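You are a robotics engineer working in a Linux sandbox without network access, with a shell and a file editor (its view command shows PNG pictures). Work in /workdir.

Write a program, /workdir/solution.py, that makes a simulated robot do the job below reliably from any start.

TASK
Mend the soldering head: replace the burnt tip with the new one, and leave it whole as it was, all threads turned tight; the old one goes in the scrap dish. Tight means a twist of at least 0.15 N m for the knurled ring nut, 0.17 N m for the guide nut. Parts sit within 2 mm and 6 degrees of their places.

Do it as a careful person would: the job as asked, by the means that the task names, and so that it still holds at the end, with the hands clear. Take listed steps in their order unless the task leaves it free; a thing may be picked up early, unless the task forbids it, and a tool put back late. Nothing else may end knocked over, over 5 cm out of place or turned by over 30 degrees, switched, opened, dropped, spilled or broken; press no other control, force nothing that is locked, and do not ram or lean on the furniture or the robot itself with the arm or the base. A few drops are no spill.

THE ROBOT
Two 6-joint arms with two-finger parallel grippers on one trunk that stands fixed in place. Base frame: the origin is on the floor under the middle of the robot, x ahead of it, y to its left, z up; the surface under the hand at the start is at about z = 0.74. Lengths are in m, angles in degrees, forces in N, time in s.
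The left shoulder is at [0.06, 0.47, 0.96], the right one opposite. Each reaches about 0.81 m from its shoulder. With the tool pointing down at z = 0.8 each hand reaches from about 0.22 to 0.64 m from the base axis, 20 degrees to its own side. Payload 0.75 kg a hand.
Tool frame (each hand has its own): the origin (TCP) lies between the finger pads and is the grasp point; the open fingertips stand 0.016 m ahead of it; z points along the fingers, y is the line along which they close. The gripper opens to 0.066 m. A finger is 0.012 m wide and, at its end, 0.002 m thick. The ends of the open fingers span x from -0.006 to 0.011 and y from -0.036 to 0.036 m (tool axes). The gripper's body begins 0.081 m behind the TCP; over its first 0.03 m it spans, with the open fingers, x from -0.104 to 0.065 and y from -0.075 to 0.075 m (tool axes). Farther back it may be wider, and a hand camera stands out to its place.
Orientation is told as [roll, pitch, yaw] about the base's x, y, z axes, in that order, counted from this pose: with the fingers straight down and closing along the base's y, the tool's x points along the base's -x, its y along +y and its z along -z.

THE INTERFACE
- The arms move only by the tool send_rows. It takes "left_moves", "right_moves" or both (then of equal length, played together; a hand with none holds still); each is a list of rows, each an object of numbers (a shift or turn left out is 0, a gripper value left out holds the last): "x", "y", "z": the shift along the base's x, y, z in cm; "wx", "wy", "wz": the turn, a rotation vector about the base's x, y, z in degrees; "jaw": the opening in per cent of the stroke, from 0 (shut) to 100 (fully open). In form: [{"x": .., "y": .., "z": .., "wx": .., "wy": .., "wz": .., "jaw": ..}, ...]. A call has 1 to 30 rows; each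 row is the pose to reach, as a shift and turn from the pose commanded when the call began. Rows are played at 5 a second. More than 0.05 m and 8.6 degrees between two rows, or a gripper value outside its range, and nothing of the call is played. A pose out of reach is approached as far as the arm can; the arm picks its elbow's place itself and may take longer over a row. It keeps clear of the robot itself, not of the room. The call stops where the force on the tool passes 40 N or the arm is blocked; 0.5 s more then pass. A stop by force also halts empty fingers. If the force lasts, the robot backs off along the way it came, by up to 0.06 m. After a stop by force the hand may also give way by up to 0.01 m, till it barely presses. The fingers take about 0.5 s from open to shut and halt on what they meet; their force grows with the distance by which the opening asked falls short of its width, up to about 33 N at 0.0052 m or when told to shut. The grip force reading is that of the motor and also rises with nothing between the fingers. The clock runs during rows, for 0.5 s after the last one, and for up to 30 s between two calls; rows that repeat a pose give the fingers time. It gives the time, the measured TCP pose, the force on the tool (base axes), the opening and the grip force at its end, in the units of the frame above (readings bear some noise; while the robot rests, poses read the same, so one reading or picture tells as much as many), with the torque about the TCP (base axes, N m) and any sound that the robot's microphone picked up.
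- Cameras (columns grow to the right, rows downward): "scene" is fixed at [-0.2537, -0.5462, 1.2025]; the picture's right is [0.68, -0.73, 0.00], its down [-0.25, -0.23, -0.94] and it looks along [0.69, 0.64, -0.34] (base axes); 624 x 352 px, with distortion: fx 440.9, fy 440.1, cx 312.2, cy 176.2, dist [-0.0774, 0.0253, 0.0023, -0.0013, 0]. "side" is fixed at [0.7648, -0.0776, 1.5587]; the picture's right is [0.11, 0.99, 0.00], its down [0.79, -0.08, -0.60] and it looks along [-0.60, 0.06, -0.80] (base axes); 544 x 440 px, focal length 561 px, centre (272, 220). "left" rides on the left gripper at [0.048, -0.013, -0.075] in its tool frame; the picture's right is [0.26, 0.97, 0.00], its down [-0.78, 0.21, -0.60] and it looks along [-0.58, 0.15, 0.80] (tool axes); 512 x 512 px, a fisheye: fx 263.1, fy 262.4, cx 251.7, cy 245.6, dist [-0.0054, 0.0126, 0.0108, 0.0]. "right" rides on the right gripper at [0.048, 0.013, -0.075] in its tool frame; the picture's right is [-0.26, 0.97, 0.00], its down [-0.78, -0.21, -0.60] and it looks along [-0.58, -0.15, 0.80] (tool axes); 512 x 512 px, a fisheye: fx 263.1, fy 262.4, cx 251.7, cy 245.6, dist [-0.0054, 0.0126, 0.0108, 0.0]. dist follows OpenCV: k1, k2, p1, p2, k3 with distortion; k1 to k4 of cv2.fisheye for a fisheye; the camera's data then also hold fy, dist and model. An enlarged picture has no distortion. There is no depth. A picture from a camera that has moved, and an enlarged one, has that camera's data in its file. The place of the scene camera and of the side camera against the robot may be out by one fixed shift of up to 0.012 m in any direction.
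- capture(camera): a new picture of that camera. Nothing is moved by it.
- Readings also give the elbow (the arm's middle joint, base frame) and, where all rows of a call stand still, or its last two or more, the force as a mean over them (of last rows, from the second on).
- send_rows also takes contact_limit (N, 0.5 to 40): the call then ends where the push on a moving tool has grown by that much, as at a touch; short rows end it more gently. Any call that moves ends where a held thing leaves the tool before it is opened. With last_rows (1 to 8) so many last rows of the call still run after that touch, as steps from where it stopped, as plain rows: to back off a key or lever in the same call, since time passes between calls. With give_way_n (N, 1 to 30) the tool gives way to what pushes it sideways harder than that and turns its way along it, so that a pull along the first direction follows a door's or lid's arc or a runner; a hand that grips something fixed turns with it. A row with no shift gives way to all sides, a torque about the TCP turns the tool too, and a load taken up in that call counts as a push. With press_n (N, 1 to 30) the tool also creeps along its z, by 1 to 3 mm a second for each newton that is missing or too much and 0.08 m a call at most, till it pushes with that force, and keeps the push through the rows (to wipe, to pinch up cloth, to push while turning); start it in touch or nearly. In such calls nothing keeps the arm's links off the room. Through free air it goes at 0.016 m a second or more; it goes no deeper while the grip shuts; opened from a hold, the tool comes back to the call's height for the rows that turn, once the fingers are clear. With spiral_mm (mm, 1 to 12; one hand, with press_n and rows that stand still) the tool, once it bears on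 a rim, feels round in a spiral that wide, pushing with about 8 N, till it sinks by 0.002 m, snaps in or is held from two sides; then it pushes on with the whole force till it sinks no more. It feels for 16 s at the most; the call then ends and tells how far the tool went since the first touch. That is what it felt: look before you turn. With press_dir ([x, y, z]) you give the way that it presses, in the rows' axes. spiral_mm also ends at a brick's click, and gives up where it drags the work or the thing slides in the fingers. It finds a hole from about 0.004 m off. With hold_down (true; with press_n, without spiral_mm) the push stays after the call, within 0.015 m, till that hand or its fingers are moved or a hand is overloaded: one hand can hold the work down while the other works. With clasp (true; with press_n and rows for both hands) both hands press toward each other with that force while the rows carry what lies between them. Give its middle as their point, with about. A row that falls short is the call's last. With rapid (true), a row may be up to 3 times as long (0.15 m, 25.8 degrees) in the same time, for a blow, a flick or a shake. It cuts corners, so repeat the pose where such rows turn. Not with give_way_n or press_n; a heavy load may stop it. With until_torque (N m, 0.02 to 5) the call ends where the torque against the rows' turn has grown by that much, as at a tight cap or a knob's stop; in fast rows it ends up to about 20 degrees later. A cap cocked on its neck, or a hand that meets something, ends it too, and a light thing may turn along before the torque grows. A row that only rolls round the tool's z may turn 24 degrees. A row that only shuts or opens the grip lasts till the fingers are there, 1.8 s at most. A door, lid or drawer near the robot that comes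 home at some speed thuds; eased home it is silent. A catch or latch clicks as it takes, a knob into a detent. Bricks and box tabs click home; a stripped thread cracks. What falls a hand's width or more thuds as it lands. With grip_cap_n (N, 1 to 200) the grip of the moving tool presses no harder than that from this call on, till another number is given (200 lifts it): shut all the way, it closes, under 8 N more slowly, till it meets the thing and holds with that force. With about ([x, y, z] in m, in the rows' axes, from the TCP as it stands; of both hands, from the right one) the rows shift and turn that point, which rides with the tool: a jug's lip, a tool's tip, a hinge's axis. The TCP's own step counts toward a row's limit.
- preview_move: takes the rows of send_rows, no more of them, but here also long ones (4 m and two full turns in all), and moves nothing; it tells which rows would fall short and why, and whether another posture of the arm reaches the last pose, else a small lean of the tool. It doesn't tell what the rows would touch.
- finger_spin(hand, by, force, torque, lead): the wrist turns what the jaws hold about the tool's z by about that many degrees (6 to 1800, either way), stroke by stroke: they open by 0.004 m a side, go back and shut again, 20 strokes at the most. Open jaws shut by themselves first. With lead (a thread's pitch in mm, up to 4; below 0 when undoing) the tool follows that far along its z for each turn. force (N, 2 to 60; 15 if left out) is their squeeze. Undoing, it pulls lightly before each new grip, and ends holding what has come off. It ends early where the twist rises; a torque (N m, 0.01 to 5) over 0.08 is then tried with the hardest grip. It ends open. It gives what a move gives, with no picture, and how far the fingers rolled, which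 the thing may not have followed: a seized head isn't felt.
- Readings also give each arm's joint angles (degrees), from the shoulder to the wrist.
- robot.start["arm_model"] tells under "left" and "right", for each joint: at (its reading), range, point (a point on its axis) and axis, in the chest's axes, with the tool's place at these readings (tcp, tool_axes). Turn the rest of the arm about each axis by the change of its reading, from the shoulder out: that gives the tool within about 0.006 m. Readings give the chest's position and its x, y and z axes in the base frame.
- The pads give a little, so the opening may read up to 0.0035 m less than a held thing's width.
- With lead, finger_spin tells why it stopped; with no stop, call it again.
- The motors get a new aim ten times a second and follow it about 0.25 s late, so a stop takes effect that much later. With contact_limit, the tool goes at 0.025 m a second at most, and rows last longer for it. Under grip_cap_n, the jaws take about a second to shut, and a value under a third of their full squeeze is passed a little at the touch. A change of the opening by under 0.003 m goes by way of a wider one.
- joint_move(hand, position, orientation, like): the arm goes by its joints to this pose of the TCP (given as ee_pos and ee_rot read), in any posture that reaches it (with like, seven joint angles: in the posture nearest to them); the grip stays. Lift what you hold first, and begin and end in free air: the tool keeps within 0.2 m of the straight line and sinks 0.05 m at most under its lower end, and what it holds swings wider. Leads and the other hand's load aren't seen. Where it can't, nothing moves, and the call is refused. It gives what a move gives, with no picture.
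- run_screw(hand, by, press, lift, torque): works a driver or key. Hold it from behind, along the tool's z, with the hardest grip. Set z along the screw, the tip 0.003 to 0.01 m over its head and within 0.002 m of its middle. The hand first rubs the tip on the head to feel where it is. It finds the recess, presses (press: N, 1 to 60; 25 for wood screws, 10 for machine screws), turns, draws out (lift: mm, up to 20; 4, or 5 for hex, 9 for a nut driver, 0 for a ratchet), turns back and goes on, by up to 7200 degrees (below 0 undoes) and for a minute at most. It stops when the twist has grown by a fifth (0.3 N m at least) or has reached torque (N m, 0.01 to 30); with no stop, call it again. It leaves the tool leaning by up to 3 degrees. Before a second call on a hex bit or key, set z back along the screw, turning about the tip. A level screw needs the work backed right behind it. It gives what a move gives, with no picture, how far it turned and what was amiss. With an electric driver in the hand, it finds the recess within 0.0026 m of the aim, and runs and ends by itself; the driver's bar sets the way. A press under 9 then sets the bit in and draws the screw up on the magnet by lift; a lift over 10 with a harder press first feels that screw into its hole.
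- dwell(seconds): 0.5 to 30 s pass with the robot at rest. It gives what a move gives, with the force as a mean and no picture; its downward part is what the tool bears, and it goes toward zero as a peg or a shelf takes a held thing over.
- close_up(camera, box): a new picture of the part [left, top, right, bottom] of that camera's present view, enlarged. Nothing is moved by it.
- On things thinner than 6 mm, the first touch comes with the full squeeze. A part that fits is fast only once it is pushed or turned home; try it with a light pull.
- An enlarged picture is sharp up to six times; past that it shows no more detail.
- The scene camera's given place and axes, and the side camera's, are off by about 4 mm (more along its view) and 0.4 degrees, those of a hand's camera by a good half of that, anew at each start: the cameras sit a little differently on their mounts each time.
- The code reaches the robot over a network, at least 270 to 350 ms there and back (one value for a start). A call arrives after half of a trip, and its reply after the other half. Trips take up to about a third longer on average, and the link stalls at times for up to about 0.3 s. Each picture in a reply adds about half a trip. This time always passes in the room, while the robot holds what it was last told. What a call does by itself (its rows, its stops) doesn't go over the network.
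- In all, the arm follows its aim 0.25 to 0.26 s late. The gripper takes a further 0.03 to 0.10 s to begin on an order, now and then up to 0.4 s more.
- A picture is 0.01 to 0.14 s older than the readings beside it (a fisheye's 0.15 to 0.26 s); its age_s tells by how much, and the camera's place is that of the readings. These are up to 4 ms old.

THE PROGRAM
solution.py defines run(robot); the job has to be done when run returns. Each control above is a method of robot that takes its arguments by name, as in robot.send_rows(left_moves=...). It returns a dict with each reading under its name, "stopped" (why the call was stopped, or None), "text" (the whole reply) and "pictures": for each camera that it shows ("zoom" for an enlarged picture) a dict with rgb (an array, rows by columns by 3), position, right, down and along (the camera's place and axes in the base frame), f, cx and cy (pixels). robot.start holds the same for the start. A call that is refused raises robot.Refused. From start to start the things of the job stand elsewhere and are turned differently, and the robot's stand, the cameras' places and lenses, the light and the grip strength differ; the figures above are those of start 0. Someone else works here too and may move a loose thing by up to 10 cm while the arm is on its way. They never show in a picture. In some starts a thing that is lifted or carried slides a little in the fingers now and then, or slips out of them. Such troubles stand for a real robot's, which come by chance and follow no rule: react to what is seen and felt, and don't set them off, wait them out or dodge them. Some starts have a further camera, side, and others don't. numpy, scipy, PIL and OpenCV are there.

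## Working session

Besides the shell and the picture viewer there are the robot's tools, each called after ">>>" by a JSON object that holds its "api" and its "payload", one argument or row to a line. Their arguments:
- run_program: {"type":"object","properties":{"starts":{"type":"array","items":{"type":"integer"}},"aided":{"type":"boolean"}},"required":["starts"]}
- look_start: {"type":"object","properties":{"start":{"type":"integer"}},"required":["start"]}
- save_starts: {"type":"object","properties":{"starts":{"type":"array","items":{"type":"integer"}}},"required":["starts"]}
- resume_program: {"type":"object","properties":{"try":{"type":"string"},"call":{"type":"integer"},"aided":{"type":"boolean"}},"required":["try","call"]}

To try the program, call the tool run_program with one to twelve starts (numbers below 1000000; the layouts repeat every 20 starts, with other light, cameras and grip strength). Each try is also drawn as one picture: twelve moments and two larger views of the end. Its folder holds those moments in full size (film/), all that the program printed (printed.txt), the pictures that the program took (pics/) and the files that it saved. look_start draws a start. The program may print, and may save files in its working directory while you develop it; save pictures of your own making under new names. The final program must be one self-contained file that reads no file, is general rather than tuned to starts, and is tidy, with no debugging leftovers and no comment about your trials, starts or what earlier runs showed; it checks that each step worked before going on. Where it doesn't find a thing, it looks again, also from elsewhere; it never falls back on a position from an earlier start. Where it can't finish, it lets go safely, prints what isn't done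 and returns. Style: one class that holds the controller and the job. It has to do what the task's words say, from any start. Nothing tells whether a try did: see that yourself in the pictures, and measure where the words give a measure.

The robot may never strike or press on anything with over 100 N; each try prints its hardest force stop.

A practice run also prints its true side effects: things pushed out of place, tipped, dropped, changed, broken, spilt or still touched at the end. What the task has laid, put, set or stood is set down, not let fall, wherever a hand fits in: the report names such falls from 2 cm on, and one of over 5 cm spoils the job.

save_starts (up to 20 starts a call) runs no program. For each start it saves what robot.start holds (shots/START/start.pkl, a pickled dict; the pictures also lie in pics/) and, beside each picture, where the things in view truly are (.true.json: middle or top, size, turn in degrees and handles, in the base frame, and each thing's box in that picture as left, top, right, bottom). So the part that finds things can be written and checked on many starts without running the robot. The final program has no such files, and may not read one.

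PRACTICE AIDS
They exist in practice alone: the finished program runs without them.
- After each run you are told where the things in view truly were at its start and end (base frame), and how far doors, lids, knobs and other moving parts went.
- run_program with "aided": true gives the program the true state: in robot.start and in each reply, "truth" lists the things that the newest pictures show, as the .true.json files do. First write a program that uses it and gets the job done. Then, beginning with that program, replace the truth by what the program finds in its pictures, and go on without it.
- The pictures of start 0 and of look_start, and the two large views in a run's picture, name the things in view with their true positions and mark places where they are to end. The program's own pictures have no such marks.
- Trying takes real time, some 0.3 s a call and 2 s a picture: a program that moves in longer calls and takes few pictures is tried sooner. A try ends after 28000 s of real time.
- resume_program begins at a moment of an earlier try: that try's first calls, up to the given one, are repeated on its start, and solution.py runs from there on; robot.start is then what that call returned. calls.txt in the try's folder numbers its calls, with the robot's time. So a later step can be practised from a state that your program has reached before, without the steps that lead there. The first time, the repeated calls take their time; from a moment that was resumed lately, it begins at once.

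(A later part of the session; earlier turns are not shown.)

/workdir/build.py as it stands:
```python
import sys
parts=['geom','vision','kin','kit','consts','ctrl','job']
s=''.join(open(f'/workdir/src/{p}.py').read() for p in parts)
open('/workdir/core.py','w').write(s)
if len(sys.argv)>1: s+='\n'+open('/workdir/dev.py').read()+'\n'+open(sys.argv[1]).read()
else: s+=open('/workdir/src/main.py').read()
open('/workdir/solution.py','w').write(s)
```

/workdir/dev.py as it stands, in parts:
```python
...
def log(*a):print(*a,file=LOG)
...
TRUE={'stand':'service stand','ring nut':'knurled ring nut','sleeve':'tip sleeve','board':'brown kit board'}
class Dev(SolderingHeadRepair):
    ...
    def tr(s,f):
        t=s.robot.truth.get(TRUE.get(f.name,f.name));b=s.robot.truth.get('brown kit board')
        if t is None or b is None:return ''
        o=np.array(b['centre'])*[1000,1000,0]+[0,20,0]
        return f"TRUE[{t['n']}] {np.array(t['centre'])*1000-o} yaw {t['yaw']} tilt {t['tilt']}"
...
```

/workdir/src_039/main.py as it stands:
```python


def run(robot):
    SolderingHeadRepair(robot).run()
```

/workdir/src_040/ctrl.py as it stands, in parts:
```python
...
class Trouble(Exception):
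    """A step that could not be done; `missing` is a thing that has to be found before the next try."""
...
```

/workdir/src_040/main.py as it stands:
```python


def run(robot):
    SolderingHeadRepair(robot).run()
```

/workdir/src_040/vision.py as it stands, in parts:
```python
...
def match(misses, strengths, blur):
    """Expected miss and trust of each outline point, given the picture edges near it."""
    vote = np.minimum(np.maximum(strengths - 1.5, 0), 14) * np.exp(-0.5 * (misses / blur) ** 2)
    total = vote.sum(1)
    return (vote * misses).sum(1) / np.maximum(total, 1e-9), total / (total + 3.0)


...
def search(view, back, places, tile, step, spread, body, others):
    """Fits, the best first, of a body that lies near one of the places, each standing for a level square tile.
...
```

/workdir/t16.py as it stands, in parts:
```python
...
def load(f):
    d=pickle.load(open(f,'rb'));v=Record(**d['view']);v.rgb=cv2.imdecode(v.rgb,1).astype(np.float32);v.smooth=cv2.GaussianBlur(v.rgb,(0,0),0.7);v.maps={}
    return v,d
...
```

```bash
cd /workdir; cat > t33.py <<'E'
import glob,re,numpy as np
rows=[]
for f in sorted(glob.glob('runs/03[1-9]_*/log.txt')+glob.glob('runs/04*/log.txt')):
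    step=0;cur=None;yaw=None
    for l in open(f):
        if l.startswith('====='):step=int(l.split()[1])
        if step!=5:continue
        m=re.search(r'obs .z sleeve .*?s \[(.*?)\] z.*TRUE\[\d+\] \[(.*?)\] yaw (\S+)',l)
        if m and (cur is None or 'out' in cur):yaw=float(m[3]);pos=np.array(m[1].split(),float);tr=np.array(m[2].split(),float)
        m=re.match(r'\s*(\d+) gap +(.) tcp \[(.*?)\] z \[(.*?)\] hd (\S+) gap (\S+) F.* g (\S+)',l)
        if m and float(m[6])<13 and float(m[6])>9 and yaw is not None:
            t=np.array(m[3].split(),float);hd=np.radians(float(m[5]));d=t-pos
            cur=dict(f=f[5:17],n=m[1],arm=m[2],dz=t[2]-tr[2],dx=d[0]*np.cos(hd)+d[1]*np.sin(hd),dy=-d[0]*np.sin(hd)+d[1]*np.cos(hd),rel=(float(m[5])-yaw)%30,gap=float(m[6]),g=float(m[7]),z=tr[2],lean=np.linalg.norm(np.array(m[4].split(),float)));rows.append(cur)
        if cur is not None and 'out' not in cur:
            if 'TROUBLE' in l:cur['out']=l.split('Trouble(')[1][:36]
            m=re.search(r'obs .z burnt tip +NO',l)
            if m:cur['out']='ok'
for r in sorted(rows,key=lambda r:(r.get('out','?')!='ok',r['rel'])):
    print('%-13s %4s %s z%.0f dz %.1f dx %.1f dy %.1f lean %.0f rel %4.1f gap %.1f g %.1f %s'%(r['f'],r['n'],r['arm'],r['z'],r['dz'],r['dx'],r['dy'],r['lean'],r['rel'],r['gap'],r['g'],r.get('out','?')))
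E
python t33.py
```

```text
034_start83/   180 l z771 dz 20.2 dx 3.5 dy -0.5 lean 0 rel  0.2 gap 11.8 g 11.7 ok
039_start135   179 l z852 dz 20.0 dx 3.1 dy 0.1 lean 0 rel  0.3 gap 11.6 g 11.6 ok
038_start127   270 l z852 dz 21.0 dx 3.3 dy 0.2 lean 0 rel  4.0 gap 11.6 g 11.9 ok
038_start131   230 l z852 dz 22.0 dx 2.3 dy -0.4 lean 0 rel  5.8 gap 11.5 g 12.3 ok
038_start124   316 l z852 dz 22.0 dx 3.0 dy -0.3 lean 0 rel  6.8 gap 11.3 g 13.1 ok
033_start67/   188 l z771 dz 21.2 dx 4.0 dy 0.0 lean 0 rel  7.9 gap 11.3 g 12.7 ok
040_start184   194 l z852 dz 20.6 dx 2.5 dy 0.1 lean 0 rel  8.1 gap 11.4 g 12.8 ok
036_start103   218 l z771 dz 21.0 dx 2.1 dy 0.1 lean 1 rel  8.2 gap 11.2 g 13.8 ok
040_start181   271 l z771 dz 20.2 dx 2.9 dy 0.0 lean 0 rel  8.3 gap 11.2 g 12.6 ok
039_start141   202 l z771 dz 20.7 dx 3.1 dy -0.4 lean 0 rel  9.1 gap 11.4 g 12.1 ok
033_start71/   275 l z852 dz 21.8 dx 1.6 dy 0.7 lean 0 rel  9.7 gap 11.4 g 12.9 ok
036_start115   152 l z852 dz 21.7 dx 2.5 dy -0.2 lean 0 rel 12.2 gap 11.6 g 11.7 ok
040_start186   165 l z852 dz 19.7 dx 2.8 dy 0.5 lean 0 rel 12.8 gap 11.5 g 11.7 ok
033_start66/   141 l z852 dz 21.9 dx 2.9 dy -0.3 lean 0 rel 13.4 gap 11.5 g 12.0 ok
039_start128   170 l z852 dz 21.0 dx 3.3 dy -0.5 lean 0 rel 13.6 gap 11.5 g 11.9 ok
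036_start105   152 l z852 dz 21.1 dx 3.1 dy -0.1 lean 0 rel 13.7 gap 11.5 g 12.1 ok
034_start86/   154 l z852 dz 21.0 dx 2.2 dy -0.2 lean 0 rel 13.8 gap 11.6 g 11.6 ok
032_start45/   158 l z852 dz 20.1 dx 3.5 dy -0.3 lean 0 rel 13.9 gap 11.5 g 13.2 ok
032_start25/   165 l z771 dz 20.3 dx 4.7 dy 0.2 lean 1 rel 14.0 gap 11.3 g 12.9 ok
039_start134   155 l z852 dz 21.1 dx 2.9 dy -0.5 lean 0 rel 14.1 gap 11.6 g 10.9 ok
040_start183   179 l z852 dz 20.1 dx 3.7 dy -0.5 lean 0 rel 14.1 gap 11.6 g 11.4 ok
032_start23/   137 l z852 dz 21.0 dx 4.5 dy 0.5 lean 0 rel 14.2 gap 11.5 g 12.2 ok
036_start102   139 l z852 dz 21.5 dx 3.0 dy -0.2 lean 0 rel 14.2 gap 11.5 g 13.3 ok
036_start112   147 l z852 dz 20.9 dx 3.8 dy -0.1 lean 0 rel 14.2 gap 11.3 g 12.6 ok
039_start122   167 l z852 dz 21.0 dx 3.1 dy 0.3 lean 0 rel 14.2 gap 11.3 g 13.7 ok
039_start123   169 l z852 dz 21.5 dx 2.3 dy -0.7 lean 0 rel 14.2 gap 11.5 g 11.3 ok
034_start81/   171 l z852 dz 20.3 dx 1.4 dy 0.7 lean 1 rel 14.3 gap 11.5 g 12.4 ok
034_start82/   137 l z852 dz 20.3 dx 3.4 dy -0.3 lean 0 rel 14.3 gap 11.4 g 12.1 ok
036_start109   152 l z852 dz 21.0 dx 4.7 dy -0.4 lean 1 rel 14.3 gap 11.5 g 11.7 ok
032_start54/   139 l z852 dz 20.8 dx 3.7 dy 0.4 lean 0 rel 14.6 gap 11.5 g 11.5 ok
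036_start113   150 l z852 dz 21.4 dx 3.7 dy 0.3 lean 0 rel 14.6 gap 11.5 g 11.0 ok
040_start187   157 l z852 dz 22.5 dx 4.3 dy -0.1 lean 0 rel 14.6 gap 11.6 g 11.7 ok
034_start98/   153 l z852 dz 21.3 dx 4.1 dy 0.0 lean 1 rel 14.7 gap 11.6 g 11.2 ok
040_start185   171 l z852 dz 22.4 dx 4.1 dy -0.9 lean 1 rel 14.7 gap 11.3 g 11.3 ok
032_start27/   158 l z852 dz 20.5 dx 3.1 dy 0.1 lean 0 rel 14.8 gap 11.6 g 12.3 ok
032_start28/   155 l z852 dz 21.7 dx 3.6 dy -0.2 lean 1 rel 14.8 gap 11.6 g 11.8 ok
039_start137   161 l z852 dz 21.1 dx 2.9 dy 0.1 lean 0 rel 14.8 gap 11.6 g 11.4 ok
032_start47/   144 l z852 dz 21.7 dx 3.4 dy 1.0 lean 0 rel 14.9 gap 11.6 g 12.1 ok
032_start53/   165 l z852 dz 21.0 dx 3.4 dy -0.1 lean 0 rel 15.0 gap 11.6 g 11.9 ok
034_start84/   159 l z852 dz 20.0 dx 1.4 dy 0.9 lean 1 rel 15.0 gap 11.5 g 11.1 ok
036_start107   146 l z852 dz 20.9 dx 3.3 dy 0.7 lean 0 rel 15.0 gap 11.5 g 11.6 ok
039_start151   188 l z852 dz 22.2 dx 3.4 dy -0.2 lean 0 rel 15.0 gap 11.5 g 11.9 ok
040_start188   153 l z852 dz 21.8 dx 3.4 dy 0.3 lean 0 rel 15.0 gap 11.6 g 9.1 ok
032_start21/   160 l z852 dz 20.2 dx 3.1 dy -0.1 lean 0 rel 15.1 gap 11.6 g 12.5 ok
040_start126   154 l z852 dz 20.0 dx 3.3 dy -0.0 lean 0 rel 15.1 gap 11.5 g 12.1 ok
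033_start64/   145 l z852 dz 22.2 dx 3.7 dy -0.1 lean 0 rel 15.2 gap 11.5 g 11.7 ok
033_start68/   141 l z852 dz 20.1 dx 2.9 dy -0.1 lean 0 rel 15.2 gap 11.6 g 12.5 ok
034_start89/   146 l z852 dz 22.0 dx 2.8 dy -0.1 lean 0 rel 15.2 gap 11.4 g 10.3 ok
040_start135   170 l z852 dz 20.7 dx 2.7 dy -0.1 lean 0 rel 15.2 gap 11.6 g 11.9 ok
039_start171   159 l z852 dz 19.5 dx 2.2 dy -0.2 lean 0 rel 15.3 gap 11.3 g 11.6 ok
032_start49/   151 l z852 dz 20.7 dx 2.6 dy 0.4 lean 0 rel 15.4 gap 11.4 g 12.5 ok
033_start78/   151 l z852 dz 20.9 dx 3.5 dy -0.4 lean 0 rel 15.5 gap 11.5 g 10.7 ok
034_start94/   149 l z852 dz 21.0 dx 3.4 dy -0.2 lean 0 rel 15.8 gap 11.7 g 11.4 ok
036_start118   153 l z852 dz 20.9 dx 2.2 dy 0.6 lean 0 rel 15.8 gap 11.4 g 12.5 ok
034_start91/   176 l z852 dz 21.7 dx 1.9 dy 0.0 lean 0 rel 15.9 gap 11.4 g 10.9 ok
032_start46/   141 l z852 dz 21.9 dx 3.6 dy 0.7 lean 1 rel 16.0 gap 11.5 g 11.4 ok
032_start52/   155 l z852 dz 19.9 dx 3.6 dy -0.1 lean 0 rel 16.6 gap 11.6 g 12.6 ok
036_start116   177 l z771 dz 21.2 dx 3.5 dy -0.8 lean 0 rel 18.0 gap 11.6 g 11.3 ok
038_start120   251 l z852 dz 20.6 dx 1.9 dy -0.1 lean 1 rel 20.5 gap 11.7 g 12.1 ok
039_start139   171 l z852 dz 20.8 dx 3.7 dy -0.1 lean 0 rel 21.2 gap 11.6 g 11.8 ok
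034_start88/   201 l z768 dz 20.4 dx 2.6 dy 0.5 lean 1 rel 21.5 gap 11.8 g 9.7 ok
039_start130   233 l z852 dz 21.4 dx 3.6 dy 0.1 lean 0 rel 22.3 gap 11.8 g 12.0 ok
033_start62/   175 l z852 dz 22.1 dx 3.8 dy -0.4 lean 0 rel 28.9 gap 11.5 g 12.1 ok
033_start60/   167 l z852 dz 21.9 dx 3.1 dy 0.2 lean 0 rel 29.3 gap 11.3 g 12.4 ok
034_start80/   171 l z852 dz 19.3 dx 2.7 dy -0.1 lean 0 rel 29.3 gap 11.6 g 11.0 ok
034_start96/   133 l z852 dz 21.3 dx 2.3 dy -0.4 lean 0 rel 29.3 gap 11.5 g 13.3 ok
040_start130   157 l z852 dz 20.4 dx 5.2 dy -0.3 lean 1 rel 29.3 gap 11.5 g 13.0 ok
040_start180   167 l z852 dz 21.0 dx 3.1 dy 0.1 lean 0 rel 29.3 gap 11.4 g 11.7 ok
036_start100   150 l z852 dz 21.8 dx 3.1 dy 0.1 lean 0 rel 29.4 gap 11.3 g 11.4 ok
033_start63/   140 l z852 dz 20.5 dx 3.0 dy -0.3 lean 0 rel 29.5 gap 11.7 g 11.2 ok
040_start182   165 l z852 dz 20.8 dx 3.5 dy 0.3 lean 0 rel 29.6 gap 11.5 g 12.1 ok
033_start72/   152 l z852 dz 23.0 dx 3.8 dy -0.5 lean 0 rel 29.8 gap 11.6 g 12.1 ok
038_start120   218 l z852 dz 21.8 dx 3.1 dy 0.0 lean 0 rel  0.4 gap 11.4 g 8.5 'the sleeve was stuck') ['bare_tip:1
039_start130   216 l z852 dz 20.8 dx 3.4 dy 0.2 lean 0 rel  4.3 gap 11.5 g 13.4 'the sleeve left the fingers') ['bar
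039_start141   174 l z852 dz 21.4 dx 2.7 dy 0.5 lean 0 rel 12.1 gap 11.4 g 11.6 'the burnt tip came along in the sle
031_start23/   132 l z852 dz 20.8 dx 3.4 dy -0.1 lean 0 rel 13.7 gap 11.5 g 12.1 ?
033_start77/   162 l z852 dz 21.9 dx 3.6 dy 0.3 lean 0 rel 13.9 gap 11.6 g 12.0 'the sleeve left the fingers') ['bar
033_start67/   142 l z852 dz 19.9 dx 4.2 dy -0.6 lean 1 rel 14.1 gap 11.5 g 10.8 'the sleeve left the fingers') ['bar
034_start88/   140 l z852 dz 21.7 dx 3.9 dy -0.2 lean 0 rel 14.1 gap 11.6 g 12.1 'the burnt tip came along in the sle
039_start126   158 l z852 dz 21.0 dx 3.3 dy 0.6 lean 0 rel 14.3 gap 11.5 g 12.1 'the sleeve is not seen in the finge
040_start184   177 l z852 dz 21.8 dx 3.2 dy -0.4 lean 0 rel 14.3 gap 11.5 g 10.3 'the sleeve left the fingers') ['bar
033_start67/   158 l z852 dz 20.6 dx 2.3 dy 0.0 lean 0 rel 14.7 gap 11.5 g 11.8 'the burnt tip came along in the sle
031_start38/   139 l z852 dz 20.7 dx 2.3 dy -0.3 lean 0 rel 14.8 gap 11.4 g 12.6 ?
038_start131   203 l z852 dz 22.6 dx 2.8 dy -0.2 lean 0 rel 14.8 gap 11.5 g 10.5 'the sleeve was stuck') ['bare_tip:1
031_start35/   140 l z852 dz 20.9 dx 2.3 dy -0.0 lean 0 rel 15.1 gap 11.5 g 11.2 ?
040_start181   178 l z852 dz 22.1 dx 2.8 dy 0.1 lean 0 rel 15.1 gap 11.5 g 12.9 'the burnt tip came along in the sle
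031_start31/   166 l z852 dz 19.9 dx 3.6 dy 0.0 lean 0 rel 15.2 gap 11.5 g 11.1 ?
031_start6/l   141 l z852 dz 20.5 dx 1.5 dy 0.3 lean 1 rel 15.2 gap 11.5 g 12.0 ?
031_start28/   156 l z852 dz 20.7 dx 2.9 dy -0.5 lean 0 rel 15.3 gap 11.6 g 11.4 ?
034_start83/   155 l z852 dz 20.8 dx 3.2 dy 0.5 lean 0 rel 15.5 gap 11.5 g 11.5 'the burnt tip came along in the sle
036_start103   160 l z852 dz 20.3 dx 3.6 dy -0.3 lean 0 rel 15.5 gap 11.5 g 12.2 'the sleeve left the fingers') ['bar
031_start21/   156 l z852 dz 22.4 dx 4.1 dy -0.5 lean 0 rel 15.6 gap 11.6 g 9.8 ?
031_start25/   158 l z852 dz 21.3 dx 3.3 dy 0.1 lean 0 rel 15.8 gap 11.5 g 12.6 'the sleeve left the fingers') ['<la
032_start25/   137 l z852 dz 21.2 dx 3.5 dy 0.3 lean 0 rel 15.8 gap 11.5 g 11.4 'the burnt tip came along in the sle
038_start124   271 l z852 dz 19.5 dx 3.0 dy -0.0 lean 0 rel 15.8 gap 11.6 g 11.4 'the sleeve left the fingers') ['bar
038_start124   289 l z852 dz 21.8 dx 3.0 dy 0.4 lean 0 rel 15.8 gap 11.6 g 11.6 'the sleeve was stuck') ['bare_tip:1
033_start61/   169 l z852 dz 22.6 dx 4.0 dy 0.1 lean 0 rel 19.6 gap 11.6 g 11.6 'the sleeve left the fingers') ['bar
034_start88/   173 l z771 dz 20.4 dx 2.4 dy -0.3 lean 1 rel 21.6 gap 11.7 g 10.6 'the burnt tip came along in the sle
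036_start103   180 l z852 dz 21.3 dx 2.8 dy 0.1 lean 0 rel 22.2 gap 11.8 g 10.8 'the burnt tip came along in the sle
040_start181   210 l z771 dz 20.9 dx 4.6 dy -0.3 lean 0 rel 23.4 gap 11.8 g 10.9 'the burnt tip came along in the sle
040_start181   240 l z768 dz 21.3 dx 3.0 dy -0.1 lean 0 rel 24.4 gap 11.8 g 11.9 'the burnt tip came along in the sle
039_start130   184 l z852 dz 21.1 dx 3.0 dy -0.6 lean 0 rel 28.2 gap 11.5 g 12.5 'the sleeve was stuck') ['bare_tip:1
031_start22/   135 l z852 dz 21.1 dx 3.7 dy 0.1 lean 0 rel 29.2 gap 11.4 g 11.4 ?
031_start0/l   158 l z852 dz 21.6 dx 2.3 dy 0.5 lean 0 rel 29.6 gap 11.5 g 11.2 ?
031_start30/   143 l z852 dz 20.3 dx 3.6 dy -0.2 lean 0 rel 29.6 gap 11.5 g 11.6 ?
036_start116   145 l z852 dz 20.2 dx 2.6 dy -0.3 lean 0 rel 29.7 gap 11.4 g 12.2 'the burnt tip came along in the sle
038_start127   240 l z852 dz 21.8 dx 3.7 dy -0.1 lean 0 rel 29.8 gap 11.6 g 12.0 'the sleeve was stuck') ['bare_tip:1
```

```bash
cd /workdir; for f in runs/03[1-9]_*/log.txt runs/040*/log.txt; do grep -B3 "left the fingers" $f | grep -v "obs\|miss\|settle\|PLAN" | cut -c1-130 | grep -B1 "left the fingers" | sed "s|^|${f:5:12} |" | grep -v "^.\{13\}--"; done | grep -v "^034" | head -70
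```

```text
031_start25/   STOP 160 send_rows stopped in row 10 (left hand): the held thing left the tool; the commanded pose is now the measured one
031_start25/ !!!!! TROUBLE 160 Trouble('the sleeve left the fingers') ['<lambda>:1337', 'shelve:1200', 'carry:1184', 'take:1124', 'glide:1448',
031_start27/   STOP 84 send_rows stopped in row 13 (left hand): the held thing left the tool; the commanded pose is now the measured one
031_start27/ !!!!! TROUBLE 84 Trouble('the wire guide left the fingers') ['<lambda>:1335', 'shelve:1200', 'carry:1191', 'put:1170', 'glide:1448
031_start28/   STOP 242 send_rows stopped in row 4 (left hand): the held thing left the tool; the commanded pose is now the measured one
031_start28/ !!!!! TROUBLE 242 Trouble('the sleeve left the fingers') ['<lambda>:1340', 'fit:1214', 'carry:1184', 'take:1124', 'glide:1448', 'g
033_start60/   75 gap      l tcp [-59.62 144.3  785.97] z [ 2.4  -2.39] hd -45.0 gap 36.7 F [-1.3  0.2 -2. ] M [-0.12  0.    0.05] q [ 52.  22.
033_start60/ !!!!! TROUBLE 76 Trouble('the guide nut left the fingers') ['<lambda>:1546', 'shelve:1394', 'carry:1381', 'put:1708', 'put:1341', 
033_start60/  385 gap      l tcp [ -2.32 -70.83 952.55] z [ 2.77 -4.57] hd -58.9 gap 37.1 F [-4.   7.  -2.5] M [-0.16 -0.1   0.01] q [60. 48. 3
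033_start60/ !!!!! TROUBLE 386 Trouble('the guide nut left the fingers') ['<lambda>:1555', 'fit:1433', 'carry:1381', 'put:1708', 'put:1338', 't
033_start61/   76 gap      l tcp [-58.87 142.61 783.48] z [ 7.61 -7.53] hd -44.8 gap 37.0 F [-0.5  0.2 -0.2] M [-0.01 -0.08 -0.03] q [ 44.  23.
033_start61/ !!!!! TROUBLE 77 Trouble('the guide nut left the fingers') ['<lambda>:1546', 'shelve:1394', 'carry:1381', 'put:1708', 'put:1341', 
033_start61/   STOP 104 send_rows stopped in row 13 (left hand): the held thing left the tool; the commanded pose is now the measured one
033_start61/ !!!!! TROUBLE 104 Trouble('the wire guide left the fingers') ['<lambda>:1547', 'shelve:1394', 'carry:1381', 'put:1708', 'put:1340'
033_start61/  176 gap      l tcp [-54.22 189.94 814.4 ] z [ 0.71 -0.6 ] hd -45.0 gap 25.7 F [-1.2  1.1 -0.1] M [-0.04 -0.16 -0.02] q [ 39.  19.
033_start61/ !!!!! TROUBLE 177 Trouble('the sleeve left the fingers') ['bare_tip:1398', 'shelve:1394', 'carry:1381', 'put:1708', 'put:1341', 'l
033_start61/  237 gap      r tcp [  0.61  -0.94 906.32] z [ 7.29 12.18] hd 60.2 gap 21.6 F [-3.3 -3.8 -2.1] M [0.13 0.   0.01] q [56. 51. 39. -
033_start61/ !!!!! TROUBLE 238 Trouble('the new tip left the fingers') ['<lambda>:1551', 'fit:1433', 'carry:1381', 'put:1708', 'put:1341', 'lin
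033_start61/  367 gap      l tcp [  0.26 -70.96 899.66] z [ 5.02 -8.57] hd -60.3 gap 37.5 F [ 5.4 -6.7  1.5] M [ 0.15  0.04 -0.01] q [54. 50. 4
033_start61/ !!!!! TROUBLE 368 Trouble('the guide nut left the fingers') ['<lambda>:1555', 'fit:1433', 'carry:1381', 'put:1708', 'put:1341', 'l
033_start62/   89 gap      l tcp [ -4.55 -57.96 894.19] z [-0.18  0.01] hd -89.5 gap 31.3 F [ 2.  -3.2  1. ] M [0.07 0.04 0.02] q [ 55.  39.  6
033_start62/ !!!!! TROUBLE 90 Trouble('the wire guide left the fingers') ['<lambda>:1547', 'shelve:1394', 'carry:1372', 'take:1729', 'maybe:172
033_start62/  214 gap      l tcp [ -29.7  -202.89  805.59] z [ 26.9  -30.16] hd -48.6 gap 22.1 F [ 0.9 -4.  -0.7] M [ 0.11 -0.01  0.14] q [ 69.
033_start62/ !!!!! TROUBLE 215 Trouble('the burnt tip left the fingers') ['<lambda>:1550', 'scrap:1420', 'carry:1381', 'put:1708', 'put:1341', 
033_start62/  402 gap      l tcp [-59.8  143.53 795.25] z [ 0.16 -0.01] hd -44.4 gap 37.7 F [ 1.3 -1.1 -0.4] M [ 0.1   0.08 -0.04] q [ 44.  17.
033_start62/ !!!!! TROUBLE 403 Trouble('the guide nut left the fingers') ['<lambda>:1555', 'fit:1433', 'carry:1372', 'take:1729', 'maybe:1728',
033_start62/  427 gap      l tcp [ -5.44 -71.01 900.64] z [-0.74 -0.12] hd -58.6 gap 36.8 F [ 1.4 -1.7  0.9] M [ 0.13  0.05 -0.01] q [56. 41. 5
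033_start62/ !!!!! TROUBLE 428 Trouble('the guide nut left the fingers') ['<lambda>:1555', 'fit:1433', 'carry:1381', 'put:1708', 'put:1341', 'l
033_start63/   SOUND 85 heard: thud
033_start63/ !!!!! TROUBLE 85 Trouble('the wire guide left the fingers') ['<lambda>:1547', 'shelve:1394', 'carry:1381', 'put:1708', 'put:1340',
033_start63/  171 gap      l tcp [  2.04  -8.18 904.11] z [-22.83  23.96] hd -46.5 gap 21.8 F [ 1.4 -1.5 -0.6] M [ 0.06  0.01 -0.03] q [ 41.  3
033_start63/ !!!!! TROUBLE 172 Trouble('the burnt tip left the fingers') ['<lambda>:1550', 'scrap:1420', 'carry:1372', 'take:1729', 'maybe:1728
033_start63/  191 gap      l tcp [  49.66 -271.62  806.9 ] z [ 14.84 -19.02] hd -54.0 gap 21.6 F [-2.3  2.5  0. ] M [-0.04 -0.04  0.02] q [57. 
033_start63/ !!!!! TROUBLE 192 Trouble('the burnt tip left the fingers') ['<lambda>:1550', 'scrap:1420', 'carry:1381', 'put:1708', 'put:1341', 
033_start63/  253 gap      l tcp [ -0.69  -5.01 950.1 ] z [0.35 0.03] hd -46.0 gap 25.5 F [-0.6  0.5 -0.8] M [-0.14 -0.12 -0.02] q [ 39.   5. 1
033_start63/ !!!!! TROUBLE 254 Trouble('the sleeve left the fingers') ['<lambda>:1552', 'fit:1433', 'carry:1381', 'put:1708', 'put:1341', 'line
033_start63/  324 gap      l tcp [  4.16 169.47 801.96] z [-0.    0.44] hd -90.4 gap 31.5 F [ 3.3 -0.4 -1. ] M [ 0.01 -0.06 -0.02] q [ 12.  11.
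033_start63/ !!!!! TROUBLE 325 Trouble('the wire guide left the fingers') ['<lambda>:1554', 'fit:1433', 'carry:1372', 'take:1729', 'maybe:1728'
033_start64/  345 gap      l tcp [-11.11 -70.66 897.02] z [-0.2   0.43] hd -47.4 gap 37.6 F [ 1.6  0.4 -1.6] M [-0.02 -0.09  0.01] q [53. 46. 5
033_start64/ !!!!! TROUBLE 346 Trouble('the guide nut left the fingers') ['<lambda>:1555', 'fit:1433', 'carry:1381', 'put:1708', 'put:1341', 'l
033_start66/  177 gap      l tcp [ -51.5  -178.33  807.63] z [ 17.43 -17.61] hd -44.8 gap 22.0 F [ 1.2 -1.7 -0.2] M [ 0.1  -0.01 -0.01] q [ 60.
033_start66/ !!!!! TROUBLE 178 Trouble('the burnt tip left the fingers') ['<lambda>:1550', 'scrap:1420', 'carry:1381', 'put:1708', 'put:1341', 
033_start67/  145 gap      l tcp [ -1.39  -6.06 946.24] z [-0.12 -0.34] hd -40.7 gap 25.6 F [-1.3  0.3 -2.2] M [-0.06 -0.14  0.01] q [41. 19. 8
033_start67/ !!!!! TROUBLE 146 Trouble('the sleeve left the fingers') ['bare_tip:1398', 'shelve:1394', 'carry:1372', 'take:1729', 'maybe:1728',
033_start67/  287 gap      l tcp [ -0.7   -5.78 951.8 ] z [-0.21  0.17] hd -41.8 gap 25.4 F [ 1.6 -2.1 -0.2] M [ 0.08 -0.01  0.  ] q [42. 19. 8
033_start67/ !!!!! TROUBLE 288 Trouble('the sleeve left the fingers') ['<lambda>:1552', 'fit:1433', 'carry:1381', 'put:1708', 'put:1341', 'line
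033_start67/  382 gap      l tcp [-56.45 143.22 794.97] z [ 0.17 -0.02] hd -30.1 gap 36.7 F [ 1.4 -1.  -2.4] M [-0.07 -0.06  0.04] q [ 27.  15.
033_start67/ !!!!! TROUBLE 383 Trouble('the guide nut left the fingers') ['<lambda>:1555', 'fit:1433', 'carry:1372', 'take:1729', 'maybe:1728',
033_start67/  406 gap      l tcp [  1.98 -72.95 900.77] z [ 0.17 -0.23] hd -41.2 gap 37.3 F [ 0.3 -0.7  1.4] M [0.14 0.04 0.  ] q [47. 31. 77. 
033_start67/ !!!!! TROUBLE 407 Trouble('the guide nut left the fingers') ['<lambda>:1555', 'fit:1433', 'carry:1381', 'put:1708', 'put:1341', 'l
033_start68/  174 gap      l tcp [  2.27  -6.71 904.57] z [-11.3   10.22] hd -44.9 gap 21.6 F [ 2.8 -2.4 -0.6] M [-0.12 -0.06  0.01] q [47. 32.
033_start68/ !!!!! TROUBLE 175 Trouble('the burnt tip left the fingers') ['<lambda>:1550', 'scrap:1420', 'carry:1372', 'take:1729', 'maybe:1728
033_start71/   92 gap      l tcp [ -4.49 -53.42 889.78] z [-0.81 -5.42] hd -90.8 gap 31.2 F [ 5.3 -5.  -0.4] M [ 0.14  0.1  -0.04] q [ 47.  52.
033_start71/ !!!!! TROUBLE 93 Trouble('the wire guide left the fingers') ['<lambda>:1547', 'shelve:1394', 'carry:1372', 'take:1729', 'maybe:172
033_start71/  338 gap      r tcp [ -5.05  -3.22 978.09] z [16.72 27.95] hd 59.0 gap 21.7 F [-1.1 -1.5 -0.4] M [ 0.01  0.02 -0.03] q [54. 49. 35
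033_start71/ !!!!! TROUBLE 339 Trouble('the new tip left the fingers') ['<lambda>:1551', 'fit:1433', 'carry:1381', 'put:1708', 'put:1338', 'tra
033_start72/  188 gap      l tcp [ -54.24 -177.4   805.65] z [ 28.78 -28.36] hd -44.7 gap 21.8 F [-0.9  0.2 -0.6] M [ 0.1  -0.05  0.08] q [ 68.
033_start72/ !!!!! TROUBLE 189 Trouble('the burnt tip left the fingers') ['<lambda>:1550', 'scrap:1420', 'carry:1381', 'put:1708', 'put:1341', 
033_start72/  268 gap      r tcp [ -3.43  -6.03 910.28] z [10.37 21.5 ] hd 64.6 gap 21.5 F [-0.6 -1.5 -0.9] M [ 0.01 -0.08  0.01] q [ 58.  49. 
033_start72/ !!!!! TROUBLE 269 Trouble('the new tip left the fingers') ['<lambda>:1551', 'fit:1433', 'carry:1381', 'put:1708', 'put:1341', 'lin
033_start72/  293 gap      l tcp [ -0.86  -6.27 948.21] z [-0.27  0.72] hd -55.1 gap 25.4 F [ 4.4 -4.4  1.1] M [ 0.1   0.11 -0.02] q [48. 32. 6
033_start72/ !!!!! TROUBLE 294 Trouble('the sleeve left the fingers') ['<lambda>:1552', 'fit:1433', 'carry:1381', 'put:1708', 'put:1341', 'line
033_start72/  361 gap      l tcp [  2.92 165.96 802.73] z [0.14 0.18] hd -90.2 gap 31.4 F [ 0.2 -0.6 -0.7] M [-0.11 -0.1  -0.02] q [ 31.  24. 1
033_start72/ !!!!! TROUBLE 362 Trouble('the wire guide left the fingers') ['<lambda>:1554', 'fit:1433', 'carry:1372', 'take:1729', 'maybe:1728'
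033_start77/   76 gap      l tcp [-60.23 144.53 782.43] z [ 0.17 -0.16] hd -45.2 gap 36.6 F [ 0.2 -1.4 -0.4] M [0.09 0.11 0.03] q [ 41.  23. 11
033_start77/ !!!!! TROUBLE 77 Trouble('the guide nut left the fingers') ['<lambda>:1546', 'shelve:1394', 'carry:1381', 'put:1708', 'put:1341', 
033_start77/  169 gap      l tcp [-54.63 192.64 810.28] z [ 0.07 -0.08] hd -30.2 gap 25.4 F [-0.5  0.5 -1.7] M [ 0.01 -0.05 -0.03] q [ 34.  16.
033_start77/ !!!!! TROUBLE 170 Trouble('the sleeve left the fingers') ['bare_tip:1398', 'shelve:1394', 'carry:1381', 'put:1708', 'put:1341', 'l
033_start77/  203 gap      r tcp [  16.8  -261.87  806.71] z [-24.    4.7] hd -7.9 gap 22.1 F [ 2.1  0.7 -0.6] M [-0.05  0.1   0.06] q [31. 47.
033_start77/ !!!!! TROUBLE 204 Trouble('the burnt tip left the fingers') ['<lambda>:1550', 'scrap:1420', 'carry:1381', 'put:1708', 'put:1341', 
```

View /workdir/runs/040_start184/film.png

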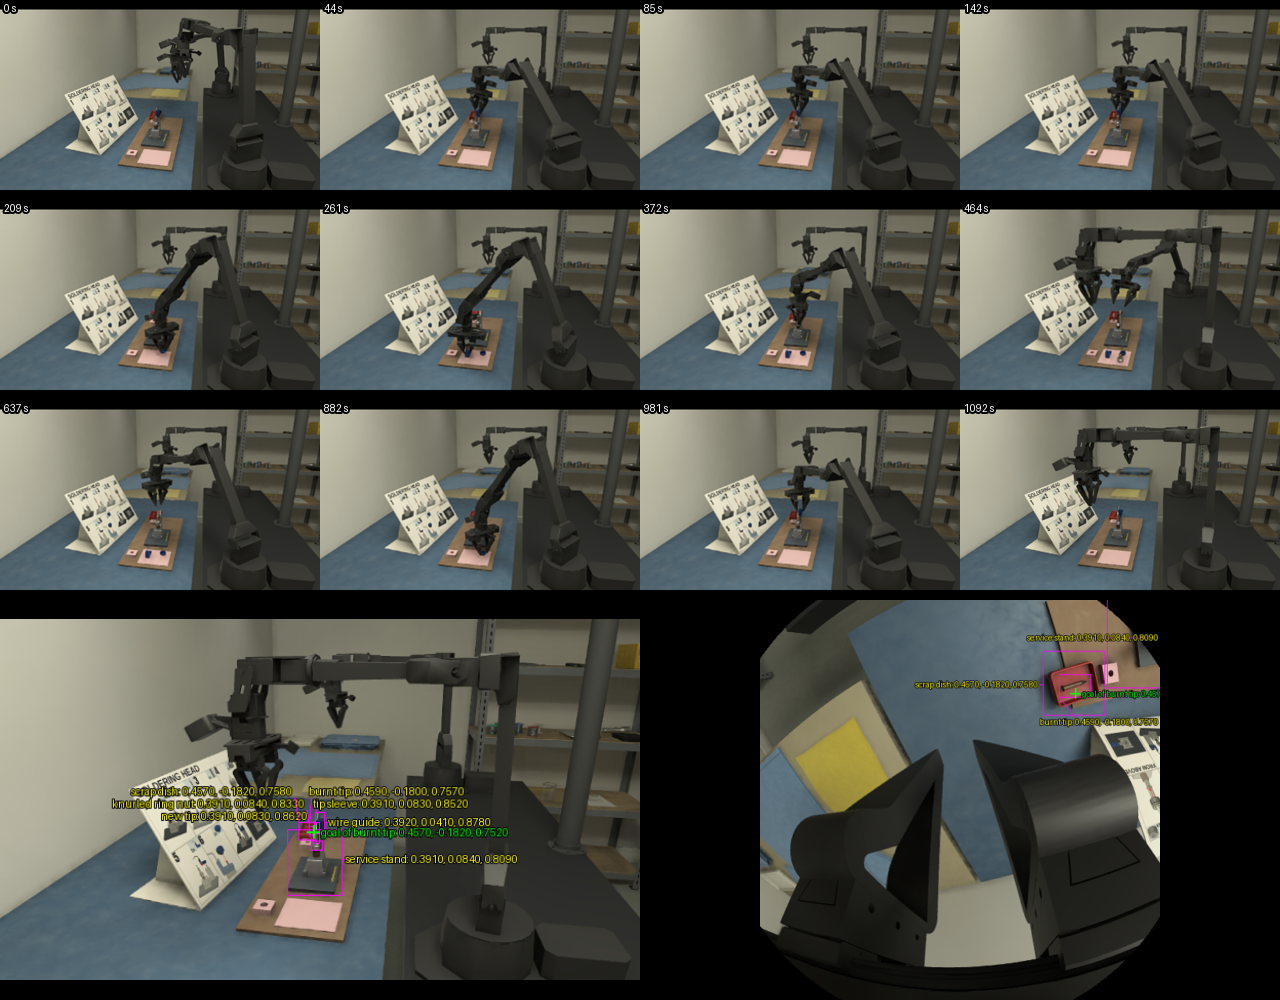

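```bash
cd /workdir; grep -h SOUND runs/039_*/log.txt runs/040_*/log.txt | sed 's/SOUND [0-9]*//' | sort | uniq -c; grep -c SPIRAL runs/040_*/log.txt | tr '\n' ' '; ls runs/040_start184 | grep -v "^[dv][0-9]"; ls runs/040_start184/film
```

```text
runs/040_start126/log.txt:0 runs/040_start130/log.txt:0 runs/040_start135/log.txt:0 runs/040_start180/log.txt:0 runs/040_start181/log.txt:0 runs/040_start182/log.txt:0 runs/040_start183/log.txt:0 runs/040_start184/log.txt:0 runs/040_start185/log.txt:1 runs/040_start186/log.txt:0 runs/040_start187/log.txt:0 runs/040_start188/log.txt:0 calls.txt
film
film.png
lag.pkl
log.txt
pics
printed.txt
solution.py
state_1.pkl
state_10.pkl
state_11.pkl
state_12.pkl
state_2.pkl
state_3.pkl
state_4.pkl
state_5.pkl
state_6.pkl
state_7.pkl
state_8.pkl
state_9.pkl
00_0s.png
01_44s.png
02_85s.png
03_142s.png
04_209s.png
05_261s.png
06_372s.png
07_464s.png
08_637s.png
09_882s.png
10_981s.png
11_1092s.png
```

```bash
cd /workdir; python build.py; sed -n 1,305p solution.py; python -m pyflakes solution.py 2>&1 | head; wc solution.py
```

```text
"""Replaces the burnt tip of a soldering head.

The hand cameras find each thing by fitting the outline of its model to the edges in a picture. The head is taken
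apart onto the pad (guide nut, wire guide, sleeve with ring nut), the burnt tip is laid in the scrap dish, and the
head is put together again with the new tip. Each nut is drawn tight by the twist felt at the wrist.
"""

import itertools
import math
from types import SimpleNamespace as Record

import cv2
import numpy as np
from scipy.linalg import block_diag
from scipy.spatial.transform import Rotation

# Lengths are in mm, angles in degrees unless named otherwise; a pose is a 4 x 4 matrix.
EY, EZ = np.eye(3)[1:]


# ---------------------------------------------------------------- poses

def unit(v):
    return v / np.maximum(np.linalg.norm(v, axis=-1, keepdims=True), 1e-12)


def pose(place=(0, 0, 0), turn=(0, 0, 0)):
    """Pose from a position and a rotation vector (or matrix)."""
    m = np.eye(4)
    turn = np.array(turn, float)
    m[:3, :3] = turn if turn.ndim == 2 else cv2.Rodrigues(np.radians(turn))[0]
    m[:3, 3] = place
    return m


def inverse(m):
    return pose(-m[:3, :3].T @ m[:3, 3], m[:3, :3].T)


def apply(m, points):
    return np.asarray(points, float) @ m[:3, :3].T + m[:3, 3]


def turn_of(m):
    return Rotation.from_matrix(m[:3, :3]).as_rotvec(degrees=True)


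def about(point, turn, shift=(0, 0, 0)):
    """Turn about a point, then shift."""
    m = pose(turn=turn)
    m[:3, 3] = np.add(point, shift) - m[:3, :3] @ np.asarray(point, float)
    return m


def difference(a, b):
    """Shift and turn that lead from pose a to pose b."""
    return np.r_[b[:3, 3] - a[:3, 3], turn_of(b @ inverse(a))]


def offset(a, b, pivot):
    """Shift of the pivot and turn that lead from pose a to pose b, in a's own axes."""
    step = inverse(a) @ b
    return np.r_[apply(step, pivot) - pivot, turn_of(step)]


def adjoint(m):
    """Turns a small shift and turn, told in the axes of a pose, into those of its parent."""
    axes = m[:3, :3]
    return np.block([[axes, np.radians(np.cross(m[:3, 3], axes.T).T)], [np.zeros((3, 3)), axes]])


def stepped(place, steps, pivot):
    """Copies of a pose, each shifted and turned about the pivot by one of the steps (own axes)."""
    moves = np.tile(np.eye(4), (len(steps), 1, 1))
    moves[:, :3, :3] = Rotation.from_rotvec(steps[:, 3:], degrees=True).as_matrix()
    moves[:, :3, 3] = pivot + steps[:, :3] - moves[:, :3, :3] @ pivot
    return place @ moves


def spun(place, angles=range(0, 360, 15)):
    """Copies of a pose, turned about its own z axis."""
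    return [place @ pose(turn=angle * EZ) for angle in angles]


def raised(place, lift):
    return pose(lift * EZ) @ place


def between(a, b, share):
    way = difference(a, b) * share
    return about(a[:3, 3], way[3:], way[:3]) @ a


def eased(count):
    """Shares of a way, in about that many steps, that set off and end softly."""
    count = max(math.ceil(count), 1)
    return 0.5 - 0.5 * np.cos(np.pi * np.arange(1, count + 1) / count)


def swing(a, b):
    """Shortest turn that takes direction a to direction b."""
    axis = np.cross(unit(a), unit(b))
    return unit(axis) * math.degrees(math.atan2(np.linalg.norm(axis), unit(a) @ unit(b)))


def lean_of(m):
    """Angle between the z axis of a pose and straight down."""
    return 180 - tilt_of(m)


def tilt_of(m):
    """Angle between the z axis of a pose and straight up."""
    return math.degrees(math.acos(max(-1.0, min(m[2, 2], 1.0))))


def bearing(v):
    return math.degrees(math.atan2(v[1], v[0]))


def heading_of(m):
    return bearing(m[:3, 0])


def wrap(angle):
    return (angle + 180.0) % 360.0 - 180.0


# ---------------------------------------------------------------- solids and their outlines

def box(x, y, z, bevel=0.0, top=None, creases=True):
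    """Block with the given spans; `top` gives other x and y spans for its upper face."""
    spans = np.array([(x, y), top or (x, y)], float) + [bevel, -bevel]
    heights = (z[0] + bevel, z[1] - bevel)
    corners = np.array([[[(spans[k, 0, i], spans[k, 1, j], heights[k]) for k in (0, 1)]
                         for j in (0, 1)] for i in (0, 1)])
    faces = np.array([np.take(corners, side, axis).reshape(4, 3) for axis in range(3) for side in (0, 1)])
    normals = unit(np.cross(faces[:, 3] - faces[:, 0], faces[:, 2] - faces[:, 1]))
    normals *= np.sign(((faces[:, 0] - corners.mean((0, 1, 2))) * normals).sum(1))[:, None]
    edges, sides = [], []
    for axis in range(3):
        first, second = (k for k in range(3) if k != axis)
        for a in (0, 1):
            for b in (0, 1):
                edges.append(np.moveaxis(corners, axis, 2)[a, b])
                sides.append((2 * first + a, 2 * second + b))
    return Record(kind="box", frame=np.eye(4), normals=normals, levels=(faces[:, 0] * normals).sum(1),
                  edges=np.array(edges), sides=np.array(sides), bevel=bevel,
                  creases=creases and not bevel)


def lathe(profile, rims=(), at=(0, 0, 0), axis=EZ):
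    """Turned solid: profile and rims are (radius, height) pairs; rims are its visible circles."""
    return Record(kind="lathe", frame=pose(at, swing(EZ, np.array(axis, float))),
                  profile=np.array(profile, float).reshape(-1, 2), rims=rims)


def rod(a, b, radius):
    span = np.subtract(b, a)
    return lathe([(radius, 0), (radius, np.linalg.norm(span))], at=a, axis=span)


def box_lines(solid, eye):
    """Edges of a block that face the eye; of a rounded one only its contour."""
    facing = (solid.normals @ eye > solid.levels)[solid.sides].sum(1)
    shown = (facing == 1) | ((facing == 2) & solid.creases)
    edges = solid.edges[shown]
    out = unit(np.cross(edges[:, 1] - edges[:, 0], eye - edges[:, 0]))
    out *= np.sign((out * solid.normals[solid.sides[shown]].sum(1)).sum(1))[:, None]
    return list(edges + solid.bevel * out[:, None])


def lathe_lines(solid, eye):
    """Contour lines and rim circles of a turned solid."""
    lines = []
    reach, facing = math.hypot(eye[0], eye[1]), math.atan2(eye[1], eye[0])
    for (r0, z0), (r1, z1) in zip(solid.profile, solid.profile[1:]):
        if z1 - z0 < 0.7:
            continue
        cosine = (r0 + (r1 - r0) * (eye[2] - z0) / (z1 - z0)) / max(reach, 1e-6)
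        if abs(cosine) < 1:
            for side in (-1, 1):
                angle = facing + side * math.acos(cosine)
                c, s = math.cos(angle), math.sin(angle)
                lines.append([[r0 * c, r0 * s, z0], [r1 * c, r1 * s, z1]])
    for radius, z in solid.rims:
        angle = np.linspace(0, 2 * np.pi, 49 if radius > 4 else 25)
        radius = radius * 3 / (2 + math.cos(angle[1] / 2))
        ring = np.c_[radius * np.cos(angle), radius * np.sin(angle), np.full(len(angle), z)]
        lines.extend(np.stack([ring[:-1], ring[1:]], axis=1))
    return lines


def lines_of(solids, eye):
    """Line pieces (n x 2 x 3) that the solids show to the eye."""
    lines = []
    for solid in solids:
        seen_from = apply(inverse(solid.frame), eye)
        own = (box_lines if solid.kind == "box" else lathe_lines)(solid, seen_from)
        if own:
            lines.append(apply(solid.frame, own))
    return np.concatenate(lines)


def hidden(points, eye, solids, inset=0.12):
    """Which points have a solid between themselves and the eye."""
    blocked = np.zeros(len(points), bool)
    for solid in solids:
        back = inverse(solid.frame)
        start = apply(back, points)
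        ray = apply(back, eye) - start
        ray[np.abs(ray) < 1e-9] = 1e-9
        if solid.kind == "box":
            rate = ray @ solid.normals.T + 1e-9
            t = (solid.levels + 0.55 * solid.bevel - inset - start @ solid.normals.T) / rate
            blocked |= np.where(rate < 0, t, 0).max(1).clip(0) < np.where(rate > 0, t, 1).min(1)
            continue
        for (r0, z0), (r1, z1) in zip(solid.profile, solid.profile[1:]):
            if z1 - z0 <= 2 * inset:
                continue
            t0, t1 = (z0 + inset - start[:, 2]) / ray[:, 2], (z1 - inset - start[:, 2]) / ray[:, 2]
            enter, leave = np.maximum(np.minimum(t0, t1), 0), np.minimum(np.maximum(t0, t1), 1)
            slope = (r1 - r0) / (z1 - z0)
            radius, growth = r0 - inset + slope * (start[:, 2] - z0), slope * ray[:, 2]
            a = (ray[:, :2] ** 2).sum(1) - growth ** 2
            b = (ray[:, :2] * start[:, :2]).sum(1) - radius * growth
            c = (start[:, :2] ** 2).sum(1) - radius ** 2
            nearest = np.clip(-b / np.where(np.abs(a) < 1e-9, 1e-9, a), enter, leave)
            for t in (enter, nearest, leave):
                blocked |= (enter < leave) & (a * t * t + 2 * b * t + c < 0)
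    return blocked


def clearance(points, solids):
    """Lower bound of the distance of each point from the solids."""
    least = np.full(len(points), np.inf)
    for solid in solids:
        own = apply(inverse(solid.frame), points)
        if solid.kind == "box":
            least = np.minimum(least, (own @ solid.normals.T - solid.levels).max(1) - solid.bevel)
            continue
        radius, z = np.hypot(own[:, 0], own[:, 1]), own[:, 2]
        for (r0, z0), (r1, z1) in zip(solid.profile, solid.profile[1:]):
            least = np.minimum(least, np.maximum(radius - max(r0, r1), np.maximum(z0 - z, z - z1)))
    return least


def lattice(xs, ys, zs=(0,)):
    return np.stack(np.meshgrid(xs, ys, zs), -1).reshape(-1, 3).astype(float)


# ---------------------------------------------------------------- pictures

def view_of(picture):
    """A picture with its lens; points are given to it in the camera's own axes."""
    rgb = np.asarray(picture["rgb"], np.float32)
    axes = np.array([picture["right"], picture["down"], picture["along"]], float).T
    told = pose(np.array(picture["position"]) * 1000, Rotation.from_matrix(axes).as_matrix())
    return Record(rgb=rgb, smooth=cv2.GaussianBlur(rgb, (0, 0), 0.7), told=told, maps={},
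                  of_interest=np.ones(rgb.shape[:2], np.uint8),
                  grain=0.7 if picture.get("model") else 1.0,
                  size=np.array(rgb.shape[1::-1]), model=picture.get("model"), dist=picture.get("dist"),
                  focal=np.array([picture["f"], picture.get("fy", picture["f"])]),
                  centre=np.array([picture["cx"], picture["cy"]]) - 0.5)


def project(view, points):
    """Pixels of points in camera axes; what lies behind the lens goes far outside."""
    points = np.asarray(points, float)
    flat, depth = points[..., :2], points[..., 2:]
    k = view.dist
    if view.model == "fisheye":
        radius = np.maximum(np.linalg.norm(flat, axis=-1, keepdims=True), 1e-9)
        angle = np.arctan2(radius, depth)
        a2 = angle * angle
        plane = flat / radius * angle * (1 + a2 * (k[0] + a2 * (k[1] + a2 * (k[2] + a2 * k[3]))))
    else:
        plane = flat / np.maximum(depth, 1e-3)
    return np.clip(plane * view.focal + view.centre, -1e4, 1e4)


def in_picture(view, pixels, margin=3):
    """Which pixels lie in the usable part of a picture."""
    good = ((pixels > margin) & (pixels < view.size - 1 - margin)).all(-1)
    if view.model == "fisheye":
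        good &= np.linalg.norm(pixels - view.centre, axis=-1) < 1.02 * view.focal[0]
    return good


def in_sight(view, points, others):
    """Indices of the points, in camera axes, that are in the picture and behind none of the (pose, solids) pairs."""
    keep = np.flatnonzero(in_picture(view, project(view, points)))
    for place, solids in others:
        into = inverse(place)
        keep = keep[~hidden(apply(into, points[keep]), into[:3, 3], solids)]
    return keep


def outline(view, place, solids, others=(), spacing=4.0):
    """Visible edge points of solids whose frame has the pose `place` in camera axes.

    `others` are (pose, solids) pairs of things that may stand in front of them.
    """
    eye = inverse(place)[:3, 3]
    lines = lines_of(solids, eye)
    span = lines[:, 1] - lines[:, 0]
python3.13: No module named pyflakes
 1703 10663 88866 solution.py
```

```bash
cd /workdir; cat > t34.py <<'E'
import glob,pickle,sys,numpy as np,re
for d in sys.argv[1:]:
    marks={int(m[1]):int(m[2]) for m in re.finditer(r'MARK (\d+) (\d+)',open(d+'/log.txt').read())}
    last={}
    for f in sorted(glob.glob(d+'/v0*.pkl')):
        t=pickle.load(open(f,'rb'))['truth'];n=int(f[-8:-4]);step=max([k for k,v in marks.items() if v<=n] or [0])
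        for name in('guide nut','scrap dish','new tip','wire guide','tip sleeve'):
            if name in t:
                c=np.array(t[name]['centre'])*1000
                if name in last and c[2]<800 and last[name][0][2]<800 and np.linalg.norm((c-last[name][0])[:2])>12:print(d,name,'step',step,'n',last[name][1],'->',t[name]['n'],last[name][0],c,'marks',marks.get(step))
                last[name]=(c,t[name]['n'])
E
python t34.py runs/03[269]_* runs/040_* 2>&1 | tail -30
```

```text
runs/032_start45 guide nut step 11 n 372 -> 378 [341. 234. 758.] [421. 224. 758.] marks 373
runs/039_start134 guide nut step 11 n 351 -> 357 [341. 334. 758.] [414. 387. 758.] marks 352
runs/039_start135 guide nut step 11 n 367 -> 373 [340. 335. 758.] [407. 345. 758.] marks 368
```

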